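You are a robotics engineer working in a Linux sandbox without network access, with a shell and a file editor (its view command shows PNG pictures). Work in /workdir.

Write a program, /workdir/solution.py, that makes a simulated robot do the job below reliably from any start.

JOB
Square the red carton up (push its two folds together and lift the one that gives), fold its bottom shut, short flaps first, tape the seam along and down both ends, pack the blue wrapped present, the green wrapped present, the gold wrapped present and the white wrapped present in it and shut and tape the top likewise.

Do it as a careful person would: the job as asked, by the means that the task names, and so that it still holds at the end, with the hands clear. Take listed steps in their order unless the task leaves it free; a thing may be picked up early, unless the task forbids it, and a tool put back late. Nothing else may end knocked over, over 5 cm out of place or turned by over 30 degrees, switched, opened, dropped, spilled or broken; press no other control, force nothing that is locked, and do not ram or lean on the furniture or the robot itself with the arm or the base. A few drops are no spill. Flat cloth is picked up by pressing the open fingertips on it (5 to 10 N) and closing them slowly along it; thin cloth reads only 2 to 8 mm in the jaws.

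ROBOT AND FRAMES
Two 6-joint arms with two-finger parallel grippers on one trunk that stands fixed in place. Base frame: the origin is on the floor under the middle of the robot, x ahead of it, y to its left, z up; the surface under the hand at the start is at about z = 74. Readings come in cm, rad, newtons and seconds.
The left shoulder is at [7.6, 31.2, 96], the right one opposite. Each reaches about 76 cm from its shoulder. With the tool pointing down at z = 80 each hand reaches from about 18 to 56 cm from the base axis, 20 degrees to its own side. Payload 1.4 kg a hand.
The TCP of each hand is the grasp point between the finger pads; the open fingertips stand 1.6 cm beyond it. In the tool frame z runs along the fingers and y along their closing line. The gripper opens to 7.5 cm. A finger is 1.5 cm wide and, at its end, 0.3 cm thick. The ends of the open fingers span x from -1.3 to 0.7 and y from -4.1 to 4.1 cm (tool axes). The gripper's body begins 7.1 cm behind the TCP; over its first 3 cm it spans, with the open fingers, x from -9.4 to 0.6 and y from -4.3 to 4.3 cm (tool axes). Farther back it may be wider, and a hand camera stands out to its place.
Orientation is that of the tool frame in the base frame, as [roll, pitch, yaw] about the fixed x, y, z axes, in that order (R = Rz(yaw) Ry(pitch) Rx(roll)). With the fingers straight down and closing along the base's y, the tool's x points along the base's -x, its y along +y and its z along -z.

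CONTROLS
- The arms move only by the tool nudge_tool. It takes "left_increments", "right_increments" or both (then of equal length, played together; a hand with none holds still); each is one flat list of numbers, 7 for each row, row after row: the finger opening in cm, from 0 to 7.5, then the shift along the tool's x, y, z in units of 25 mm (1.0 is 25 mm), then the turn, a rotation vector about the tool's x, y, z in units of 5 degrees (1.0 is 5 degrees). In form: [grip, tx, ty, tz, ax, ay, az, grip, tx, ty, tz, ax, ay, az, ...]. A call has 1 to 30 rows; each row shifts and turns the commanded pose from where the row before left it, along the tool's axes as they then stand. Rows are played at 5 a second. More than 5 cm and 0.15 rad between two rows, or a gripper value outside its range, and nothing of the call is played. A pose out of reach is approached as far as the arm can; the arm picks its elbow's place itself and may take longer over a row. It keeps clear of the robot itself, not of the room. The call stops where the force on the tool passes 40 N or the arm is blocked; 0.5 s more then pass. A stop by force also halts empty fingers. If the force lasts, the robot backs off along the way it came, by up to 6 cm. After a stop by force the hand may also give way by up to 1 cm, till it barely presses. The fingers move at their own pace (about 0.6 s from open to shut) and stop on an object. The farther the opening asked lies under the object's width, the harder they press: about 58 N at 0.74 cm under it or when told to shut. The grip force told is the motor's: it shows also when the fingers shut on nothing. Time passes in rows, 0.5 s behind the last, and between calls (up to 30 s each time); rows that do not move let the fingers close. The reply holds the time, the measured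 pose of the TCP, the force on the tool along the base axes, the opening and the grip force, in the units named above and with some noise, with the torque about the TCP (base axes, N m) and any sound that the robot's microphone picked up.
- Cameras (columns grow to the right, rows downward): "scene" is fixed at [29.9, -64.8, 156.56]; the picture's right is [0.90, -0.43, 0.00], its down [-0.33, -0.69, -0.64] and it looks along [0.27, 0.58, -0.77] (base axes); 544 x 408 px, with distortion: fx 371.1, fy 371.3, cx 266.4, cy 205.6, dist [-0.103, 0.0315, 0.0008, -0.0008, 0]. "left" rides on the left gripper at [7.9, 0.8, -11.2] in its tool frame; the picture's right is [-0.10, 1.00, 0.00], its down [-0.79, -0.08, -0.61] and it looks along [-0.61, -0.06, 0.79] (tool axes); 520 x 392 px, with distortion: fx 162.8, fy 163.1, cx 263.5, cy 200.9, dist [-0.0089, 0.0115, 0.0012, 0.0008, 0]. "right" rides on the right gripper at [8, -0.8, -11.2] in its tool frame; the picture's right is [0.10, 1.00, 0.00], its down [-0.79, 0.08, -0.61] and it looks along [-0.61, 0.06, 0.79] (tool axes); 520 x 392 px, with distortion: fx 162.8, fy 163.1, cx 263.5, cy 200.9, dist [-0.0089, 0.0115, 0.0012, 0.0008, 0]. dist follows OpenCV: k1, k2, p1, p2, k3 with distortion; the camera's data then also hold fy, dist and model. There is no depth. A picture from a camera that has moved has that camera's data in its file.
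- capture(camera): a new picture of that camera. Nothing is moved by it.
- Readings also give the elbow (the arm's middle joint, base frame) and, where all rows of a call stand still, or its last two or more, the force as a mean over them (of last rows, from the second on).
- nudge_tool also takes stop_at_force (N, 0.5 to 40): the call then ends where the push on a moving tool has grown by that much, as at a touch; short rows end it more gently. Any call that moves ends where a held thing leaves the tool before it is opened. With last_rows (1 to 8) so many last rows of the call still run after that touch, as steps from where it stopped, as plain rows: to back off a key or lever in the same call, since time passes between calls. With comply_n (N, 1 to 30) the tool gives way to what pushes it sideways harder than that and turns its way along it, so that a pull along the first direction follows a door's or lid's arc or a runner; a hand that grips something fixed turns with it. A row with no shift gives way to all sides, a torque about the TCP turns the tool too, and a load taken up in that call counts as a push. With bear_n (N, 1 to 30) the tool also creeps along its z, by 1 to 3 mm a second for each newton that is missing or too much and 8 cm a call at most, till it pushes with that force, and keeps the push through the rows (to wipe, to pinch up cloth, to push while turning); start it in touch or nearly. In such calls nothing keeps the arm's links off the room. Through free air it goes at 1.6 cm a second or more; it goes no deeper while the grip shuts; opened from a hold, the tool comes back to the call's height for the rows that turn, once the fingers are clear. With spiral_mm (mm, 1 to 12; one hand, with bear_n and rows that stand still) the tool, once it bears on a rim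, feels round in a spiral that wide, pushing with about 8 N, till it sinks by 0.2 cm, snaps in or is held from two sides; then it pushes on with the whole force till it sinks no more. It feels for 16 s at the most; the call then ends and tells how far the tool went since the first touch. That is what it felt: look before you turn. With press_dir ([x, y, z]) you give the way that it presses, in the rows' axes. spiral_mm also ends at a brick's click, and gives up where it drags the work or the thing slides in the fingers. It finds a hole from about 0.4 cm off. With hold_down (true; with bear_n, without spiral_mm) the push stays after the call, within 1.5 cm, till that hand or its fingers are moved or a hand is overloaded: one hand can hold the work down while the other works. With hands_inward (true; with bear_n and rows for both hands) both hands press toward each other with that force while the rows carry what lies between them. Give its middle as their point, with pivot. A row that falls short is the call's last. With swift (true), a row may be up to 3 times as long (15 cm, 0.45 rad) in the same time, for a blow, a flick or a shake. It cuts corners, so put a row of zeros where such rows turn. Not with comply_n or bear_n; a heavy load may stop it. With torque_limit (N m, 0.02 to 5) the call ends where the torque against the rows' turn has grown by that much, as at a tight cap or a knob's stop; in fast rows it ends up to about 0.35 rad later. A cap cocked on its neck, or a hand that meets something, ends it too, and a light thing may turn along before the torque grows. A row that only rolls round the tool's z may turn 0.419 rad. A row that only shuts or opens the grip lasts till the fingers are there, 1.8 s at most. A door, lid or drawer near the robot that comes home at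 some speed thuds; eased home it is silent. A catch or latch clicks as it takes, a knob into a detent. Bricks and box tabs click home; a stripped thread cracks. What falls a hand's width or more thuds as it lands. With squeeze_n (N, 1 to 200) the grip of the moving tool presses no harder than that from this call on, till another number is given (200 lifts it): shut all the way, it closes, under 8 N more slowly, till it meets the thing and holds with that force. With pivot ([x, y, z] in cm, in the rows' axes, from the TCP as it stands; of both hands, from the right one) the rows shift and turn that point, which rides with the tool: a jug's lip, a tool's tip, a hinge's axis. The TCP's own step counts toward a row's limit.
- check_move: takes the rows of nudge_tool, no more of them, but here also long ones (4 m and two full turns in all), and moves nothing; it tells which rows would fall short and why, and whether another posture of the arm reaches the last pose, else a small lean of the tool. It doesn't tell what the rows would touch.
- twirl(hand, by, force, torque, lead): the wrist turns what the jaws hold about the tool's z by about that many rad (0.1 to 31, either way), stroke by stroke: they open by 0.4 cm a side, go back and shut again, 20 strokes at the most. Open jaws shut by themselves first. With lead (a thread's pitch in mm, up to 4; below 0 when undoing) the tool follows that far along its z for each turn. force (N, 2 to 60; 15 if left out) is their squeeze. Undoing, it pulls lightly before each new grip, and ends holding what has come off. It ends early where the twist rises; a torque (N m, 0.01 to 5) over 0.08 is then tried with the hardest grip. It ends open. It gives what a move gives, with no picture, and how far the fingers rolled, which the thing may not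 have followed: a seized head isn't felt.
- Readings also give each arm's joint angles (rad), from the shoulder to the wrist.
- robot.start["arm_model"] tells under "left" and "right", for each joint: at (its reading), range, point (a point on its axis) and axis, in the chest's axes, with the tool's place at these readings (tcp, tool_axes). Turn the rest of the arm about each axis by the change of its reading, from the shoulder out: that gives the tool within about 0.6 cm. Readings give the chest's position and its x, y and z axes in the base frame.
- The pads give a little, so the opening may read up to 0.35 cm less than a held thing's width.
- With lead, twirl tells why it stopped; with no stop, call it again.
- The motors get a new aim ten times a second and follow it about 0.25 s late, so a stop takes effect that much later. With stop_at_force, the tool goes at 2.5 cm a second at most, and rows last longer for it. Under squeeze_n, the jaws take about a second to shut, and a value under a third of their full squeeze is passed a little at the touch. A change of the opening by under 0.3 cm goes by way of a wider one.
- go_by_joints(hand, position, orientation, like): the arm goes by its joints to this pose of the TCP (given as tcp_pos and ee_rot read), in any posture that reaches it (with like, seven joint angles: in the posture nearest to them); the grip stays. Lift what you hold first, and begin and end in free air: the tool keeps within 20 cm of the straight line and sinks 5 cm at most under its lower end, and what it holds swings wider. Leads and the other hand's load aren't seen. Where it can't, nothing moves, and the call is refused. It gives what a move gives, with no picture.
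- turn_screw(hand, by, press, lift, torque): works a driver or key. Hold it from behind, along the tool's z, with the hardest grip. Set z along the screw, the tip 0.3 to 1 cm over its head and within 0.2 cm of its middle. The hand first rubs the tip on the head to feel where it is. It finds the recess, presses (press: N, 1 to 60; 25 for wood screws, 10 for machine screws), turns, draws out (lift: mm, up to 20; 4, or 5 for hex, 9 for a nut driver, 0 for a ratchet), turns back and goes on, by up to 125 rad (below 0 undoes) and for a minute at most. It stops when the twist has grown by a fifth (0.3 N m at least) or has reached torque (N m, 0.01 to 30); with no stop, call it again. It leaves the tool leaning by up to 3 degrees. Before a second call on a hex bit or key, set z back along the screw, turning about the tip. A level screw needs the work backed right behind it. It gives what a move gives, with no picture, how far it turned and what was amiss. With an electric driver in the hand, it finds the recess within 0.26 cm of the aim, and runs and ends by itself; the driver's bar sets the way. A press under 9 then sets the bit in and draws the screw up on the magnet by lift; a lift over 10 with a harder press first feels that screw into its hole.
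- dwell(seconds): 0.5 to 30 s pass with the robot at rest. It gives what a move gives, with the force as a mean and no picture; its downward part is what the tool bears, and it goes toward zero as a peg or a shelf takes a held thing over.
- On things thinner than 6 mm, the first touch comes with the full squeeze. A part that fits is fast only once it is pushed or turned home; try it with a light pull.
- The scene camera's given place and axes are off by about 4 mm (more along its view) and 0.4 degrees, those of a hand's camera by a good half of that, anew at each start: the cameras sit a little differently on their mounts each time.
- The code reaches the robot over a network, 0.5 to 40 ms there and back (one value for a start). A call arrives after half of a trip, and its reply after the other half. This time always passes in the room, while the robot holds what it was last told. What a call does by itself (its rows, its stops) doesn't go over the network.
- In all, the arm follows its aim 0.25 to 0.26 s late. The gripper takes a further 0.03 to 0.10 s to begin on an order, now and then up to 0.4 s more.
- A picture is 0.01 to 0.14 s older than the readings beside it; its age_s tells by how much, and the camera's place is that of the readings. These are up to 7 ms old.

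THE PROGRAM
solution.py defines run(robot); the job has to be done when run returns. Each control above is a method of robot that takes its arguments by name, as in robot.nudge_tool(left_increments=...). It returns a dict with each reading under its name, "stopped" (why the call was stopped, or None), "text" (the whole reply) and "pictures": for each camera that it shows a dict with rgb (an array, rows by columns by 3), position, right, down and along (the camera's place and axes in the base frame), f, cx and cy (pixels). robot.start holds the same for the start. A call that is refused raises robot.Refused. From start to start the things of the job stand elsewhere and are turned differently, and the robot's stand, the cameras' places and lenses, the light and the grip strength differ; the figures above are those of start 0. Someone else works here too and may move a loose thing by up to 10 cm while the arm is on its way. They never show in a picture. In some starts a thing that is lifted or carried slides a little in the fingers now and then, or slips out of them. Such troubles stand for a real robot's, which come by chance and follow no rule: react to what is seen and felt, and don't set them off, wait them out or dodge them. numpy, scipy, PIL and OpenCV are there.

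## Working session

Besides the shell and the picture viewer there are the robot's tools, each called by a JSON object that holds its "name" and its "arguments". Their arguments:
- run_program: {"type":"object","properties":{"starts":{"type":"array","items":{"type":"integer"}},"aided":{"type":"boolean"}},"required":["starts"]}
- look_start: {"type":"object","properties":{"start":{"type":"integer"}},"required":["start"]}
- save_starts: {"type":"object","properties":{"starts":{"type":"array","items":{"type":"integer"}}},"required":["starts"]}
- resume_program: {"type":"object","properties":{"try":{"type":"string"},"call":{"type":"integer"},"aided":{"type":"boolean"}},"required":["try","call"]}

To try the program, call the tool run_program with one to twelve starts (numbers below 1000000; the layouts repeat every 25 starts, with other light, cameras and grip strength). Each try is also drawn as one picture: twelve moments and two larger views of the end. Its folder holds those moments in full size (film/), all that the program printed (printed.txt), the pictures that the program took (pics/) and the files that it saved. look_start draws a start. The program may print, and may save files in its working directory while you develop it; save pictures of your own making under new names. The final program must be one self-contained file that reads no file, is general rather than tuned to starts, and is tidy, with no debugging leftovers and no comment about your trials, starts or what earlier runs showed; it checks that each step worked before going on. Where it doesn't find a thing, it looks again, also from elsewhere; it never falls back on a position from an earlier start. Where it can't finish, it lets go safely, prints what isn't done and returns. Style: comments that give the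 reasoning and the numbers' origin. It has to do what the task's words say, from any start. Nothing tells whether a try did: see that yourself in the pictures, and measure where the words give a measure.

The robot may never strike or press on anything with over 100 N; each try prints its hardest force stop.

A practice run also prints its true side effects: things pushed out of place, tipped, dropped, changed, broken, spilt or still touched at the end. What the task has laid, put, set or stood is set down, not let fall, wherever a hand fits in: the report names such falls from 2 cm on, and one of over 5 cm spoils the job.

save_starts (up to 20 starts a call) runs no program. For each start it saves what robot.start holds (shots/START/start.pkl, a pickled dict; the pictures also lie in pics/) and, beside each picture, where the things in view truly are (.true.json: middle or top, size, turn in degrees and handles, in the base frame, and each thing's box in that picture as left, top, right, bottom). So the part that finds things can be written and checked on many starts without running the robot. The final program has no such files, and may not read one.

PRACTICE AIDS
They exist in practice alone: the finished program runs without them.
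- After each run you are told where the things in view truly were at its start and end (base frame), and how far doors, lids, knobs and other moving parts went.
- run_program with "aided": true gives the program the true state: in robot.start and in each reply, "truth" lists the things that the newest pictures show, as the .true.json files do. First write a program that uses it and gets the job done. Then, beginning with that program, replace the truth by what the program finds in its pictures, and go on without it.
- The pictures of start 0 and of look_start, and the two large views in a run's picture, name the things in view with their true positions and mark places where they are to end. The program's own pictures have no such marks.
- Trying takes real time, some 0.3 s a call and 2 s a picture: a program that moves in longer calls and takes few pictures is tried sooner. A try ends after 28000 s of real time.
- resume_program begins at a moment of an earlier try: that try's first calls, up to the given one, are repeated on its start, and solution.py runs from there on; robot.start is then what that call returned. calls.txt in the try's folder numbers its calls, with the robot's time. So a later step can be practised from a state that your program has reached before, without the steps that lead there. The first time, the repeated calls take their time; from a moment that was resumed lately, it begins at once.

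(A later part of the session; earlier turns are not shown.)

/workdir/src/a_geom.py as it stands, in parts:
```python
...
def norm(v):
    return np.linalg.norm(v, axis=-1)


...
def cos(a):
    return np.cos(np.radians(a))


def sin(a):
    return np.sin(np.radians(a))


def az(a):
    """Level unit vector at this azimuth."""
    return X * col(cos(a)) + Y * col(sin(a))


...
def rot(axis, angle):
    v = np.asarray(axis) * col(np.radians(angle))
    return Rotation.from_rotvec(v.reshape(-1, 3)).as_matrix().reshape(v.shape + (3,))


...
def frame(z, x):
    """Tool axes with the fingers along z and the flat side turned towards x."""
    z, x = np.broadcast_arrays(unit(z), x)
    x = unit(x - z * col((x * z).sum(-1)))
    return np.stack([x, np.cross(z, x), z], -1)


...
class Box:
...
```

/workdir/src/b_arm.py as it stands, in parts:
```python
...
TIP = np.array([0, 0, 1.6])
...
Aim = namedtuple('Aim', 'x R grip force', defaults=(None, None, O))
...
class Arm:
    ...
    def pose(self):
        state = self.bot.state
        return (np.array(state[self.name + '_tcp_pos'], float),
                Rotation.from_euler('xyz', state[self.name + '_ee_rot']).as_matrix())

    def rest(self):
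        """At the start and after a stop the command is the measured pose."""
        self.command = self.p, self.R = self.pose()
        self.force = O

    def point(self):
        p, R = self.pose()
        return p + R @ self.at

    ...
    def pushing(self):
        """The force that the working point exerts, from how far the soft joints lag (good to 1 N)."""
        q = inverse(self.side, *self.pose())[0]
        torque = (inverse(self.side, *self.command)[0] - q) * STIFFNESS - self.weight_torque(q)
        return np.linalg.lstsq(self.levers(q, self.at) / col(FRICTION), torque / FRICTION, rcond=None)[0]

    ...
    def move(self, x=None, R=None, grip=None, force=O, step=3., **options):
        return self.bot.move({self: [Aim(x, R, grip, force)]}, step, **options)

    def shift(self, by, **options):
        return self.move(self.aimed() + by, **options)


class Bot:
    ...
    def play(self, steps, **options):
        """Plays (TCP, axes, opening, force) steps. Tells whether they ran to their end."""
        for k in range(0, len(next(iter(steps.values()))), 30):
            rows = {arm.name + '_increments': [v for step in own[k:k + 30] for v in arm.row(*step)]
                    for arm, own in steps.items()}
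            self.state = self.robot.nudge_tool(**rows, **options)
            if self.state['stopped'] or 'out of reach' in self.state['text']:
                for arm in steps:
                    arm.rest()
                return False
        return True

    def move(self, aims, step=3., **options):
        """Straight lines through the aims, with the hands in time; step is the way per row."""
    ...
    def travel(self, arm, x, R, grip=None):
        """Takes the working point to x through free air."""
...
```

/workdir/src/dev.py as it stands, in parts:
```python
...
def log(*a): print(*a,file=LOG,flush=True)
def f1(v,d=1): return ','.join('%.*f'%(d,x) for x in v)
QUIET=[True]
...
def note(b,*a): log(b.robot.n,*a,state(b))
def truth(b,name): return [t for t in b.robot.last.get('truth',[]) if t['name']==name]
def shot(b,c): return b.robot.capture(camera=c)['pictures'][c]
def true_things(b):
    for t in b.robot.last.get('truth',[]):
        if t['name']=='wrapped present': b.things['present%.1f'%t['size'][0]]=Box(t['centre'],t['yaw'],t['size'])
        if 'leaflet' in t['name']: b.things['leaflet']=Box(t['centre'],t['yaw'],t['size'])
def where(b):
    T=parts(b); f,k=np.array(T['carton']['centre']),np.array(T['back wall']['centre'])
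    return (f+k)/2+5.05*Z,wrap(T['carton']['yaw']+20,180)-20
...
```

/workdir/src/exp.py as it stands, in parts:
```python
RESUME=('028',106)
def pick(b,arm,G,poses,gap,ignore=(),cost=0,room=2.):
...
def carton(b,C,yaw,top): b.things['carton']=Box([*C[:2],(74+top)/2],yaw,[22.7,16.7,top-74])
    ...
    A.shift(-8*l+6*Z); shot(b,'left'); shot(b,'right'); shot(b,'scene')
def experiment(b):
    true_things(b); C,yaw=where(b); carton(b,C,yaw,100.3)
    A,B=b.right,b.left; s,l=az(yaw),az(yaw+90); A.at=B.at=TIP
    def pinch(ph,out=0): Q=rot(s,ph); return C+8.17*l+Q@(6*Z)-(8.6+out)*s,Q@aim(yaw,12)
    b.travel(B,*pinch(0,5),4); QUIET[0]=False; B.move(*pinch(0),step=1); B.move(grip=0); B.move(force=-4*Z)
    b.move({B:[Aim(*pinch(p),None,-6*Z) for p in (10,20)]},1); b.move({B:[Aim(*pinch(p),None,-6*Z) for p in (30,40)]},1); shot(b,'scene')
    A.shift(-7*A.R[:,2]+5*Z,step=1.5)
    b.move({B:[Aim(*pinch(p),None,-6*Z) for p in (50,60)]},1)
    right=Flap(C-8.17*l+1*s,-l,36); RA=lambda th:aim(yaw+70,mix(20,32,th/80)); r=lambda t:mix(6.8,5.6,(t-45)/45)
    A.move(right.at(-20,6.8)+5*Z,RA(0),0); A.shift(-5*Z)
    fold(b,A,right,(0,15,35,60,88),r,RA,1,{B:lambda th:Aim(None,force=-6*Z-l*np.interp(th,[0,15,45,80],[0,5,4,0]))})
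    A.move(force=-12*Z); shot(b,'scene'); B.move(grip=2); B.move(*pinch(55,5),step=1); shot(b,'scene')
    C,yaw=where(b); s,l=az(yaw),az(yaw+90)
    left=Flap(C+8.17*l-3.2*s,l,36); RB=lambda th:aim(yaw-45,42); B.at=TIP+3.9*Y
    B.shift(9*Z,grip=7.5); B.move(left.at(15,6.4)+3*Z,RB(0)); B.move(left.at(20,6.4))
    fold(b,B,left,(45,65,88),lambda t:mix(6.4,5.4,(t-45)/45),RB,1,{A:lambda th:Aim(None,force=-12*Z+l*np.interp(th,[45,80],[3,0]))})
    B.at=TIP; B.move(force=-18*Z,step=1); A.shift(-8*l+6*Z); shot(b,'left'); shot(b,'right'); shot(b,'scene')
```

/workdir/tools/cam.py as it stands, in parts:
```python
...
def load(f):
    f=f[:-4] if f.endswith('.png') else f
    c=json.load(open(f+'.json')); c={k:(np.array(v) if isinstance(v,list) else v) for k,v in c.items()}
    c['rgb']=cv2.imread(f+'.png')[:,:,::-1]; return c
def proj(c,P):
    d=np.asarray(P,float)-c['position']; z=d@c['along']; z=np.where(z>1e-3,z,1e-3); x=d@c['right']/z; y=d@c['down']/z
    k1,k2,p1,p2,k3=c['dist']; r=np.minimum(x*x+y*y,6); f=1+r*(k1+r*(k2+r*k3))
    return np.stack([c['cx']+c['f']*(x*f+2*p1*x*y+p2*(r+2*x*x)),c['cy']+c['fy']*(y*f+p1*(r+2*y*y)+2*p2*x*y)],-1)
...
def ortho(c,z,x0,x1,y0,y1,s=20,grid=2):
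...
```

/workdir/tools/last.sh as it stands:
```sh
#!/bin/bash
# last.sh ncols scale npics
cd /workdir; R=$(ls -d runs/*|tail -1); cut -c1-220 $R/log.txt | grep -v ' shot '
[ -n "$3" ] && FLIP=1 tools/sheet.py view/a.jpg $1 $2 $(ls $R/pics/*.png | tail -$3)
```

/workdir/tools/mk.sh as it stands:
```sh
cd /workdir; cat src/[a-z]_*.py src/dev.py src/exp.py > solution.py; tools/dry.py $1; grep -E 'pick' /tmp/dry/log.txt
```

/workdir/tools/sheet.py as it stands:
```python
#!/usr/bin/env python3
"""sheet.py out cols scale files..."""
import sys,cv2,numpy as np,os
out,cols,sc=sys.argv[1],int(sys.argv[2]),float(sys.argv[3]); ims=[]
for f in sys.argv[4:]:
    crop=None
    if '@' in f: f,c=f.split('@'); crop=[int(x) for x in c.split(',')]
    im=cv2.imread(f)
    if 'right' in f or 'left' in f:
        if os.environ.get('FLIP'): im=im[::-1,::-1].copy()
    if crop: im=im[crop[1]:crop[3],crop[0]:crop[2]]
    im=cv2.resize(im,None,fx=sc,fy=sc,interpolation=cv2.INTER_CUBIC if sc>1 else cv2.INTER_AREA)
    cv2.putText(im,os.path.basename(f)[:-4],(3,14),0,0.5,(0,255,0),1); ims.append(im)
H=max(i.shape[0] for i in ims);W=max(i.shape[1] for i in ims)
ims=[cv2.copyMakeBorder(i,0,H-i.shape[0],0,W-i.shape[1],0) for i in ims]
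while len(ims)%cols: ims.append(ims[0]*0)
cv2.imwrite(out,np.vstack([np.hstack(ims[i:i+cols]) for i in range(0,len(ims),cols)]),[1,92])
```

{"name": "resume_program", "arguments": {"try": "028_start21", "call": 106, "aided": true}}

```text
start 21: the program ran to its end; ended at 256 s after 32 calls; force stops 0; side effects: gift carton back bottom is still touched; gift carton front bottom is still touched; picture: runs/030_start21/film.png
truly, at the start (base frame, cm): red carton middle [41.6, -10.3, 74.2], turned -83.0 degrees; wrapped present middle [34.5, 11.7, 75.9], turned 43.0 degrees; red carton inside top [37.2, -10.9, 82.3], turned -83.0 degrees; wrapped present middle [40.6, 25.3, 76.0], turned 15.0 degrees; wrapped present middle [54.5, 6.0, 75.7], turned -2.0 degrees; wrapped present middle [54.7, 18.6, 76.0], turned 50.0 degrees; red carton left bottom flap middle [32.5, -8.4, 74.8], turned to 0.0 degrees (shut 90.0, open 0.0); red carton front bottom flap middle [32.5, -11.5, 74.2], turned to 0.0 degrees (shut 90.0, open 0.0); red carton left wall middle [41.2, -7.3, 74.8], turned to 2.0 degrees (shut 90.0, open 0.0); red carton back bottom flap middle [34.5, -27.3, 75.1], turned to 0.0 degrees (shut 90.0, open 0.0); red carton back wall middle [43.6, -26.2, 75.1], turned to 178.0 degrees (shut 90.0, open 0.0); red carton left top flap middle [49.9, -6.3, 74.8], turned to 0.0 degrees (shut 90.0, open 0.0); red carton front top flap middle [50.6, -9.2, 74.2], turned to 0.0 degrees (shut 90.0, open 0.0); red carton back top flap middle [52.6, -25.1, 75.1], turned to 0.0 degrees (shut 90.0, open 0.0)
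truly, at the end (base frame, cm): red carton middle [48.8, -11.2, 87.1], turned 173.0 degrees; wrapped present middle [34.8, 13.7, 75.9], turned 39.0 degrees; red carton inside top [47.8, -19.3, 91.6], turned 173.0 degrees; wrapped present middle [40.6, 25.3, 76.0], turned 15.0 degrees; wrapped present middle [54.7, 18.6, 76.0], turned 50.0 degrees; red carton right bottom flap middle [40.5, -18.5, 91.9], turned to 89.3 degrees (shut 90.0, open 0.0); red carton back bottom flap middle [46.9, -23.4, 93.0], turned to 78.4 degrees (shut 90.0, open 0.0); red carton front bottom flap middle [48.3, -15.2, 93.0], turned to 79.3 degrees (shut 90.0, open 0.0); red carton right wall middle [36.5, -18.0, 87.1], turned to 88.5 degrees (shut 90.0, open 0.0); red carton back wall middle [46.4, -27.4, 87.1], turned to 91.5 degrees (shut 90.0, open 0.0); red carton right top flap middle [36.5, -17.9, 78.4], turned to -0.0 degrees (shut 90.0, open 0.0); red carton back top flap middle [46.4, -27.2, 78.0], turned to 2.7 degrees (shut 90.0, open 0.0); red carton front top flap middle [48.8, -11.1, 78.0], turned to -0.6 degrees (shut 90.0, open 0.0); red carton left top flap middle [58.6, -20.6, 78.4], turned to 1.1 degrees (shut 90.0, open 0.0); blue tape gun middle [54.7, -54.3, 76.9], turned -2.0 degrees; carton leaflet middle [78.5, -18.0, 87.3], turned -98.0 degrees
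truly, parts that move: red carton left bottom flap turns from 90 (shut) to 0 (open) degrees: 0 at the start, 0 to 96.8 on the way, 89.3 at the end; red carton front bottom flap turns from 90 (shut) to 0 (open) degrees: 0 at the start, 0 to 86.1 on the way, 79.3 at the end; red carton left wall turns from 90 (shut) to 0 (open) degrees: 2 at the start, 2 to 2 on the way, 2 at the end; red carton back bottom flap turns from 90 (shut) to 0 (open) degrees: 0 at the start, -1.4 to 90.3 on the way, 78.4 at the end; red carton back wall turns from 90 (shut) to 0 (open) degrees: 178 at the start, 91.5 to 178 on the way, 91.5 at the end; red carton left top flap turns from 90 (shut) to 0 (open) degrees: 0 at the start, 0 to 1.1 on the way, 1.1 at the end; red carton front top flap turns from 90 (shut) to 0 (open) degrees: 0 at the start, -0.9 to 2.8 on the way, -0.6 at the end; red carton back top flap turns from 90 (shut) to 0 (open) degrees: 0 at the start, -0.6 to 3 on the way, 2.7 at the end
```

```bash
cd /workdir; tools/last.sh 3 1 6
```

```text
108 l 39.7,-9.6,97.9 e -0.3,0.1,-0.3 F 1,-0,-1 g4.0 B 48.8,-11.0,87.1/172/90 lb97 rb97
109 l 39.8,-9.6,97.9 e -0.2,0.2,-0.3 F 0,-0,-0 g0.2 B 48.8,-11.0,87.1/172/90 lb97 rb97
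110 l 39.6,-9.7,97.8 e -0.3,0.0,-0.3 F 1,-0,-4 g0.2 B 48.8,-11.0,87.1/172/90 lb97 rb97
111 l 39.5,-11.6,97.4 e -0.1,0.2,-0.4 F 0,0,-6 g0.2 B 48.8,-11.0,87.1/172/90 fb21 lb97 rb97
112 l 39.2,-13.5,96.4 e -0.2,0.1,-0.3 F 1,-0,-5 g0.2 B 48.7,-11.1,87.1/172/90 fb41 lb97 rb97
114 r 45.9,-23.7,102.0 e -0.2,0.1,-0.0 F -0,0,0 g7.5 B 48.7,-11.1,87.1/172/90 fb41 lb89 rb84
115 l 39.2,-14.9,94.9 e 0.0,-0.0,-0.3 F 0,-0,-5 g0.2 B 48.8,-11.2,87.1/173/90 fb62 lb89 rb87
116 r 46.7,-29.9,102.9 e -0.1,0.2,-0.4 F -1,-1,1 g0.0 B 48.8,-11.2,87.1/173/90 fb62 lb89 rb87
117 r 46.7,-29.9,98.3 e -0.1,0.1,-0.1 F -0,-0,1 g0.0 B 48.8,-11.2,87.1/173/90 fb62 lb89 rb87
118 l 39.2,-15.0,94.9 e 0.0,-0.1,-0.3 F 0,-0,-5 g0.2 | r 46.8,-27.4,98.7 e -0.3,0.4,-0.3 F -0,-0,0 g0.0 B 48.8,-11.2,87.1/173/90 fb62 lb89 rb87
      th 0 got 3 r 6.5 M -1
119 l 38.9,-15.3,94.8 e -0.3,-0.4,-0.3 F -0,-4,-5 g0.2 | r 47.0,-25.7,98.5 e -0.3,0.3,-0.4 F 0,3,-2 g0.0 B 48.8,-11.2,87.1/172/90 bb12 fb63 lb89 rb87
      th 15 got 18 r 6.5 M 25
120 l 39.0,-15.1,94.8 e -0.2,-0.2,-0.4 F -0,-4,-5 g0.2 | r 47.5,-24.2,98.0 e -0.2,-0.4,0.0 F 2,4,-4 g0.0 B 48.8,-11.0,87.1/173/90 bb24 fb63 lb89 rb87
      th 35 got 32 r 6.7 M 37
121 l 39.1,-14.9,94.7 e -0.1,0.0,-0.4 F -0,-2,-5 g0.2 | r 47.8,-21.6,96.2 e -0.0,0.4,0.4 F 0,2,-6 g0.0 B 48.8,-10.7,87.1/173/90 bb51 fb64 ft3 lb89 rb88
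      th 60 got 59 r 7.0 M 43
122 l 39.1,-14.9,94.7 e -0.1,0.1,-0.4 F 1,-1,-4 g0.2 | r 47.5,-21.4,92.3 e -0.4,0.3,-0.6 F -0,-1,-6 g0.0 B 48.8,-10.8,87.1/173/90 bb90 fb63 lb90 rb90
      th 88 got 94 r 5.8 M 34
123 r 47.5,-21.6,92.2 e -0.5,0.1,-0.7 F -0,-0,-10 g0.0 B 48.8,-10.8,87.1/173/90 bb90 fb63 lb90 rb90
125 l 39.1,-14.6,95.3 e -0.1,0.3,0.2 F 1,-1,-0 g2.1 B 48.8,-11.0,87.1/173/90 bb90 fb52 lb90 rb90
126 l 34.3,-14.2,95.2 e 0.1,-0.2,-0.4 F -0,0,0 g2.0 B 48.8,-11.0,87.1/173/90 bb90 fb36 lb90 rb90
128 l 34.7,-11.9,107.1 e 0.1,-0.2,-0.7 F -0,-0,1 g7.5 B 48.8,-11.0,87.1/173/90 bb90 fb36 lb90 rb90
129 l 45.3,-11.5,101.8 e -0.0,0.2,0.3 F -0,-0,-1 g7.5 B 48.8,-11.0,87.1/173/90 bb90 fb36 lb90 rb90
130 l 45.3,-12.3,98.6 e 0.1,-0.0,0.3 F 0,-0,-0 g7.5 B 48.8,-11.0,87.1/173/90 bb90 fb36 lb90 rb90
131 l 43.9,-15.1,95.9 e -1.0,-0.4,-1.1 F -0,-2,-3 g7.5 | r 47.2,-20.8,92.2 e -0.7,0.9,-0.7 F -1,0,-9 g0.0 B 48.8,-11.2,87.1/173/90 bb90 bt3 fb53 lb90 rb90
      th 45 got 56 r 6.0 M 21
132 l 44.0,-15.5,95.2 e -0.7,0.3,0.1 F 2,-2,-4 g7.5 | r 47.2,-21.0,92.2 e -0.7,0.7,-0.7 F -1,-1,-10 g0.0 B 48.8,-11.2,87.1/173/90 bb90 bt3 fb62 lb90 rb90
      th 65 got 64 r 5.9 M 27
133 l 44.2,-16.0,92.9 e -0.6,0.0,0.1 F 2,-1,-6 g7.5 | r 47.3,-21.3,92.1 e -0.7,0.4,-0.7 F -1,-2,-10 g0.0 B 48.8,-11.2,87.1/173/90 bb90 bt3 fb86 lb90 rb90
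      th 88 got 87 r 5.5 M 34
   !! 134 ['stopped in row 6 (left hand): the arm was blocked (hand on something outside); the commanded pose is now the measured one']
134 l 42.3,-19.5,94.0 e 0.6,-1.1,1.2 F -2,2,-17 g7.5 B 48.8,-11.2,87.1/173/90 bb84 bt3 fb79 lb89 rb90
135 r 48.1,-28.9,103.5 e 1.2,0.7,4.6 F 1,0,-12 g0.0 B 48.8,-11.2,87.1/173/90 bb78 bt3 fb79 lb89 rb89
```

```bash
cd /workdir; ls runs/01[234]*/pics/*right*.png; python3 - <<'E'
import sys; sys.path.insert(0,'tools')
import cam,glob,cv2,numpy as np,pickle
f=sorted(glob.glob('runs/014*/pics/*right*.png'))
rec=pickle.load(open(glob.glob('runs/014*/rec.pkl')[0],'rb'))
g=[t for x in rec for t in x.get('truth',[]) if 'gun' in t['name']][0]; print(g)
c=cam.load(f[-2]); H=g['handles'][0]
a=cam.ortho(c,79.3,H[0]-10,H[0]+30,H[1]-14,H[1]+14,22,0)
s=sorted(glob.glob('runs/014*/pics/*scene*.png')); b=cv2.resize(cv2.imread(s[-2])[120:408,200:520],None,fx=3.05,fy=3.05,interpolation=cv2.INTER_CUBIC)
h=min(a.shape[0],b.shape[0]); cv2.imwrite('view/a.jpg',np.hstack([a[:h],b[:h]]))
E
```

```text
runs/012_start22/pics/000_right.png
runs/012_start22/pics/002_right.png
runs/012_start22/pics/007_right.png
runs/012_start22/pics/026_right.png
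runs/013_start22/pics/000_right.png
runs/013_start22/pics/002_right.png
runs/013_start22/pics/007_right.png
runs/014_start22/pics/000_right.png
runs/014_start22/pics/002_right.png
runs/014_start22/pics/007_right.png
{'name': 'blue tape gun', 'centre': [51.7, -55.6, 76.9], 'size': [30.7, 12.5, 5.8], 'yaw': 10.0, 'tilt': 0, 'foot_top_z': [74.0, 79.8], 'handles': [[42.8, -58.9, 76.9]]}
```

View /workdir/view/a.jpg

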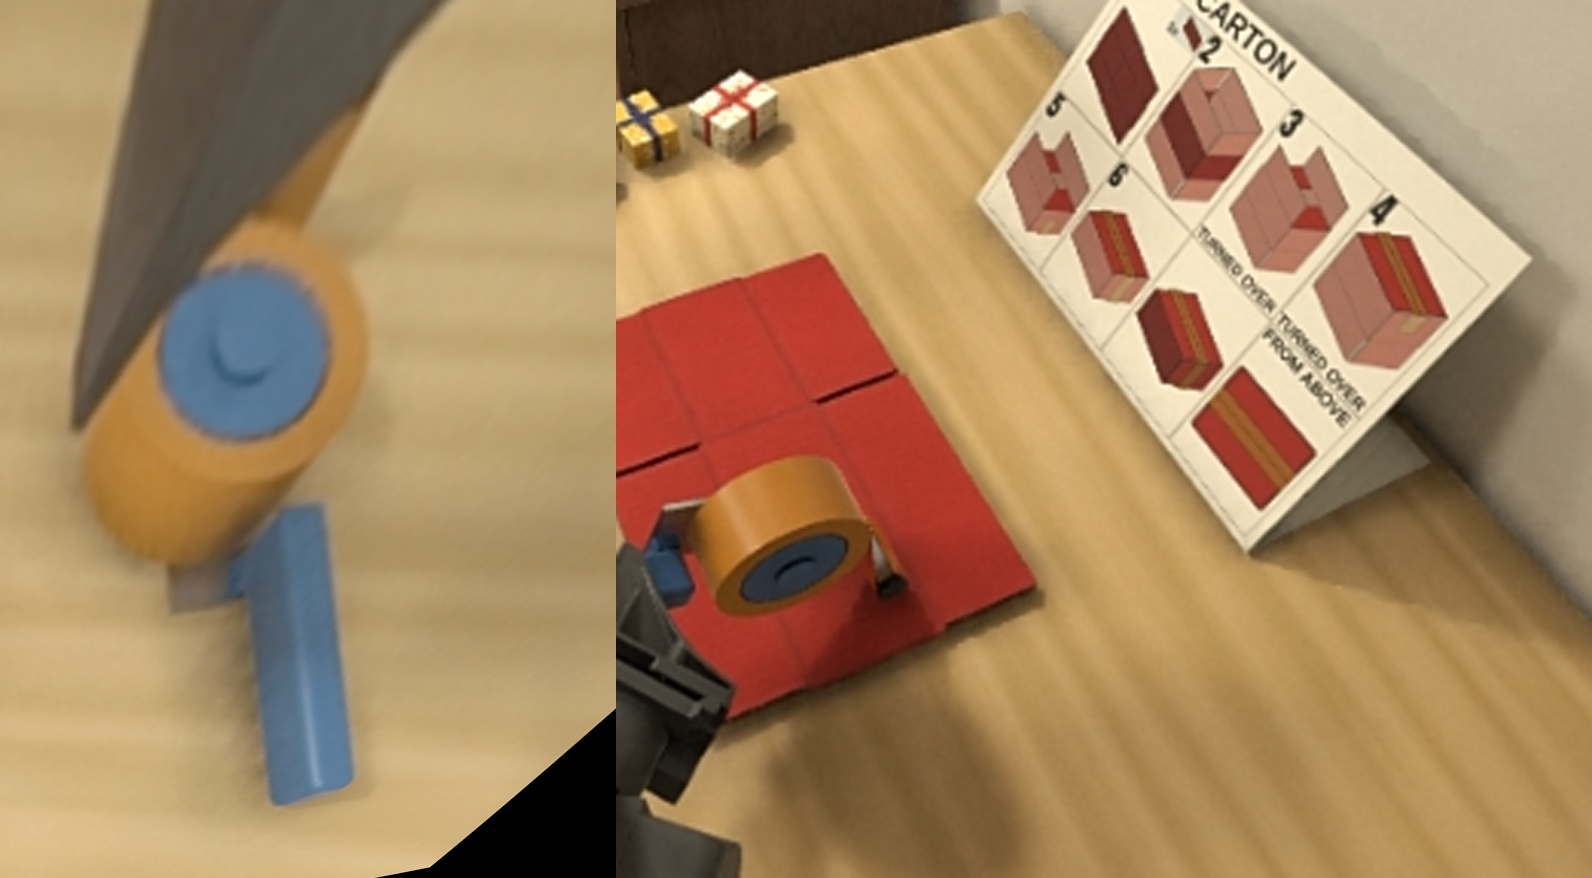

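```bash
cd /workdir; python3 - <<'E'
import sys; sys.path.insert(0,'tools')
import cam,glob,cv2,numpy as np,json
out=[]
for k in range(40):
    for f in glob.glob('shots/%d/pics/*.true.json'%k):
        for g in json.load(open(f))['things']:
            if 'gun' in g['name']:
                c=cam.load(f[:-10]); u=np.array([np.cos(np.radians(g['yaw'])),np.sin(np.radians(g['yaw'])),0]); v=np.cross([0,0,1],u)
                N=np.array(g['handles'][0])+21*u-2*v; uv=cam.proj(c,N); d=np.linalg.norm(N-c['position'])
                if 50<uv[0]<490 and 45<uv[1]<365: r=(c['position']-N)/d; out.append((c['f']/d,f,uv,r@u,r@v,r[2]))
out.sort(key=lambda x:-x[0]); ims=[]
for s,f,uv,a,b,z in out[:12]:
    im=cv2.imread(f[:-10]+'.png'); x,y=uv.astype(int); im=cv2.resize(im[y-42:y+42,x-48:x+48],None,fx=4,fy=4,interpolation=cv2.INTER_CUBIC); im=(255*(im/255.)**.65).astype(np.uint8); cv2.putText(im,'%s %.1f %.1f'%(f.split('/')[1],a,b),(2,14),0,.5,(0,255,0)); ims.append(im)
cv2.imwrite('view/a.jpg',np.vstack([np.hstack(ims[i:i+4]) for i in (0,4)]))
E
```

```text
(no output)
```

View /workdir/view/a.jpg

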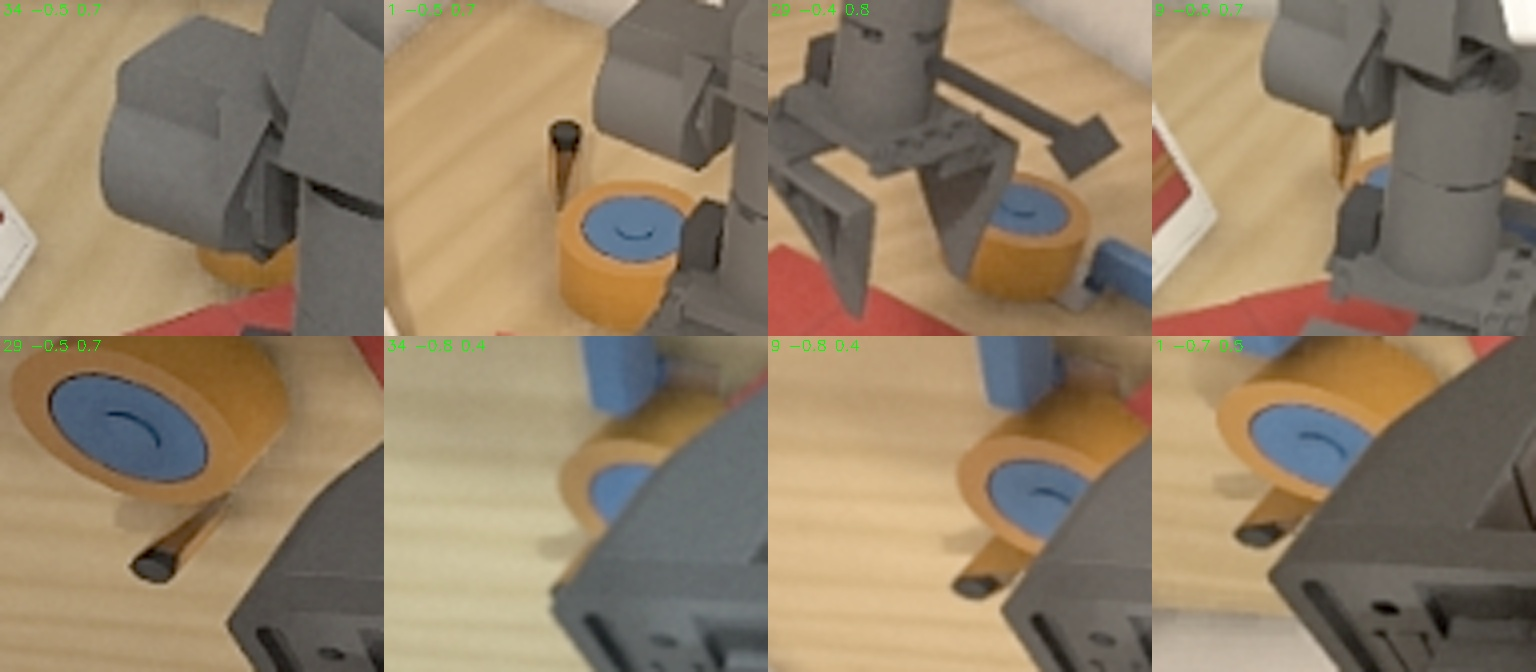

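```bash
cd /workdir; python3 - <<'E'
s=open('src/exp.py').read()
s=s.replace("RESUME=('028',106)","RESUME=('030',133)")
s=s[:s.index("def experiment")]+'''GUNB=np.array([(-4,0,0,2),(0,0,0,2),(4,0,0,2),(12.4,2.45,0,5.7),(19,-1.5,0,2),(23.4,-3.3,0,1.25)])
def take(b,g,beta=30,uu=4):
    A=b.right; u=az(g['yaw']); H=np.array(g['handles'][0]); G=rot(Z,g['yaw']); b.things['gun']=Box(g['centre'],g['yaw'],g['size'])
    R=frame(-Z*cos(beta)+u*sin(beta),-u); P=H+uu*u-.3*Z; A.at=O
    b.travel(A,P+8*Z-2*u,R,5.5); A.move(P,step=1); A.move(grip=0); del b.things['gun']
    p,Rm=A.pose(); Gt=Rm.T@G; o=Rm.T@(H-p); A.Gt=Gt
    A.at=o+Gt@[23.4,-3.3,0]; A.load=(4.4,o+Gt@[10,0,0]); A.held=np.c_[o+GUNB[:,:3]@Gt.T,GUNB[:,3]]; A.shift(10*Z)
def att(A,gam,head):
    f=az(head); u=f*cos(gam)-Z*sin(gam); v=f*sin(gam)+Z*cos(gam)
    return np.column_stack([u,v,np.cross(u,v)])@A.Gt.T
def experiment(b):
    true_things(b); C,yaw=where(b); carton(b,C,yaw,93)
    A,B=b.right,b.left; s,l=az(yaw),az(yaw+90); A.at=B.at=TIP
    B.move(force=-12*Z,step=1); A.shift(-8*l+6*Z); note(b,f1(B.point()),f1(B.pushing())); shot(b,'scene'); true_things(b)
    take(b,truth(b,'blue tape gun')[0]); C,yaw=where(b); s,l=az(yaw),az(yaw+90)
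    b.travel(A,C+15.5*s+4*Z,att(A,68,yaw)); QUIET[0]=False; A.move(C+15*s-4*Z,att(A,72,yaw),step=1.5); shot(b,'scene')
    def go(x,z,gam,fs,fz):
        b.move({A:[Aim(C+x*s+z*Z,att(A,gam,yaw),None,fs*s+fz*Z)],B:[Aim(None,force=-12*Z-.6*fs*s)]},.5); log('      ',[(t['name'],t['centre'],t['yaw'],t['tilt']) for t in b.robot.last['truth'] if 'tape' in t['name']])
    go(12.6,-4,72,-1,0); go(12.6,-4,72,-5,0); shot(b,'scene'); go(12.6,0,66,-5,0); go(12.2,1.2,60,-4,-3); go(11,1.6,55,-1,-6); shot(b,'scene'); go(7,1.6,52,-1,-6); shot(b,'scene'); shot(b,'right'); shot(b,'left')
'''
open('src/exp.py','w').write(s)
s=open('src/b_arm.py').read()
s=s.replace("                for arm in steps:\n                    arm.rest()\n","                self.left.rest()\n                self.right.rest()\n")
open('src/b_arm.py','w').write(s)
E
sh tools/mk.sh
```

```text
  line 484 b.travel(A,C+15.5*s+4*Z,att(A,68,yaw)); QUIET[0]=False; A.move(C+15*s-4*Z,att(A,72,yaw),step=1.5); shot(b,'scene')
  line 333 raise Trouble('the %s hand cannot reach %s' % (arm.name, np.round(x)))
 Trouble('the right hand cannot reach [ 63. -21.  96.]')
```

```bash
cd /workdir; ls; ls runs | tail -5; wc -l src/* old/* tools/*; cat src/a_geom.py
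```

```text
old
pics
runs
shots
solution.py
src
start0
tools
view
026_start21
027_start21
028_start21
029_start21
030_start21
   96 src/a_geom.py
  264 src/b_arm.py
   55 src/dev.py
   72 src/exp.py
  162 old/base0.py
    7 old/e1.py
   63 old/flaps.py
   40 old/shut.py
   34 old/sq.py
   30 old/turn.py
   26 tools/cam.py
   33 tools/dry.py
    4 tools/last.sh
   19 tools/lay.py
    1 tools/mk.sh
   12 tools/mont.py
    4 tools/off.py
   12 tools/rec.py
   17 tools/sheet.py
  951 total
import itertools
from collections import namedtuple

import cv2
import numpy as np
from scipy.optimize import least_squares
from scipy.spatial.transform import Rotation

# Lengths are in cm, forces in N, angles in degrees unless they are joint angles.
X, Y, Z = np.eye(3)
O = np.zeros(3)


class Trouble(Exception):
    """A step did not work."""


# ---------------------------------------------------------------- geometry
# The helpers take arrays of angles too, so that many poses are judged at once.

def col(v):
    return np.asarray(v, float)[..., None]


def norm(v):
    return np.linalg.norm(v, axis=-1)


def unit(v):
    return np.asarray(v, float) / col(norm(v))


def cos(a):
    return np.cos(np.radians(a))


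def sin(a):
    return np.sin(np.radians(a))


def az(a):
    """Level unit vector at this azimuth."""
    return X * col(cos(a)) + Y * col(sin(a))


def azimuth(v):
    return np.degrees(np.arctan2(v[..., 1], v[..., 0]))


def wrap(a, period=360):
    return (a + period / 2) % period - period / 2


def mix(a, b, t):
    return a + (b - a) * np.clip(t, 0, 1)


def rot(axis, angle):
    v = np.asarray(axis) * col(np.radians(angle))
    return Rotation.from_rotvec(v.reshape(-1, 3)).as_matrix().reshape(v.shape + (3,))


def rotvec(R):
    return Rotation.from_matrix(R).as_rotvec(degrees=True)


def frame(z, x):
    """Tool axes with the fingers along z and the flat side turned towards x."""
    z, x = np.broadcast_arrays(unit(z), x)
    x = unit(x - z * col((x * z).sum(-1)))
    return np.stack([x, np.cross(z, x), z], -1)


def aim(heading, dip, roll=0):
    """Tool axes: fingers towards heading and dipping, flat side and camera below."""
    f, c, s = az(heading), col(cos(dip)), col(sin(dip))
    z, x = f * c - Z * s, -f * s - Z * c
    return frame(z, x * col(cos(roll)) + np.cross(z, x) * col(sin(roll)))


def grid(*axes):
    return np.array(list(itertools.product(*axes)), float)


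class Box:
    def __init__(self, centre, yaw, size):
        self.centre, self.yaw, self.size = np.array(centre, float), yaw, np.array(size, float)
        self.axes = rot(Z, yaw)

    def distance(self, points):
        """Negative inside."""
        d = abs((points - self.centre) @ self.axes) - self.size / 2
        return norm(np.maximum(d, 0)) + np.minimum(d.max(-1), 0)

    def corners(self):
        return self.centre + grid(*[(-.5, .5)] * 3) * self.size @ self.axes.T
```

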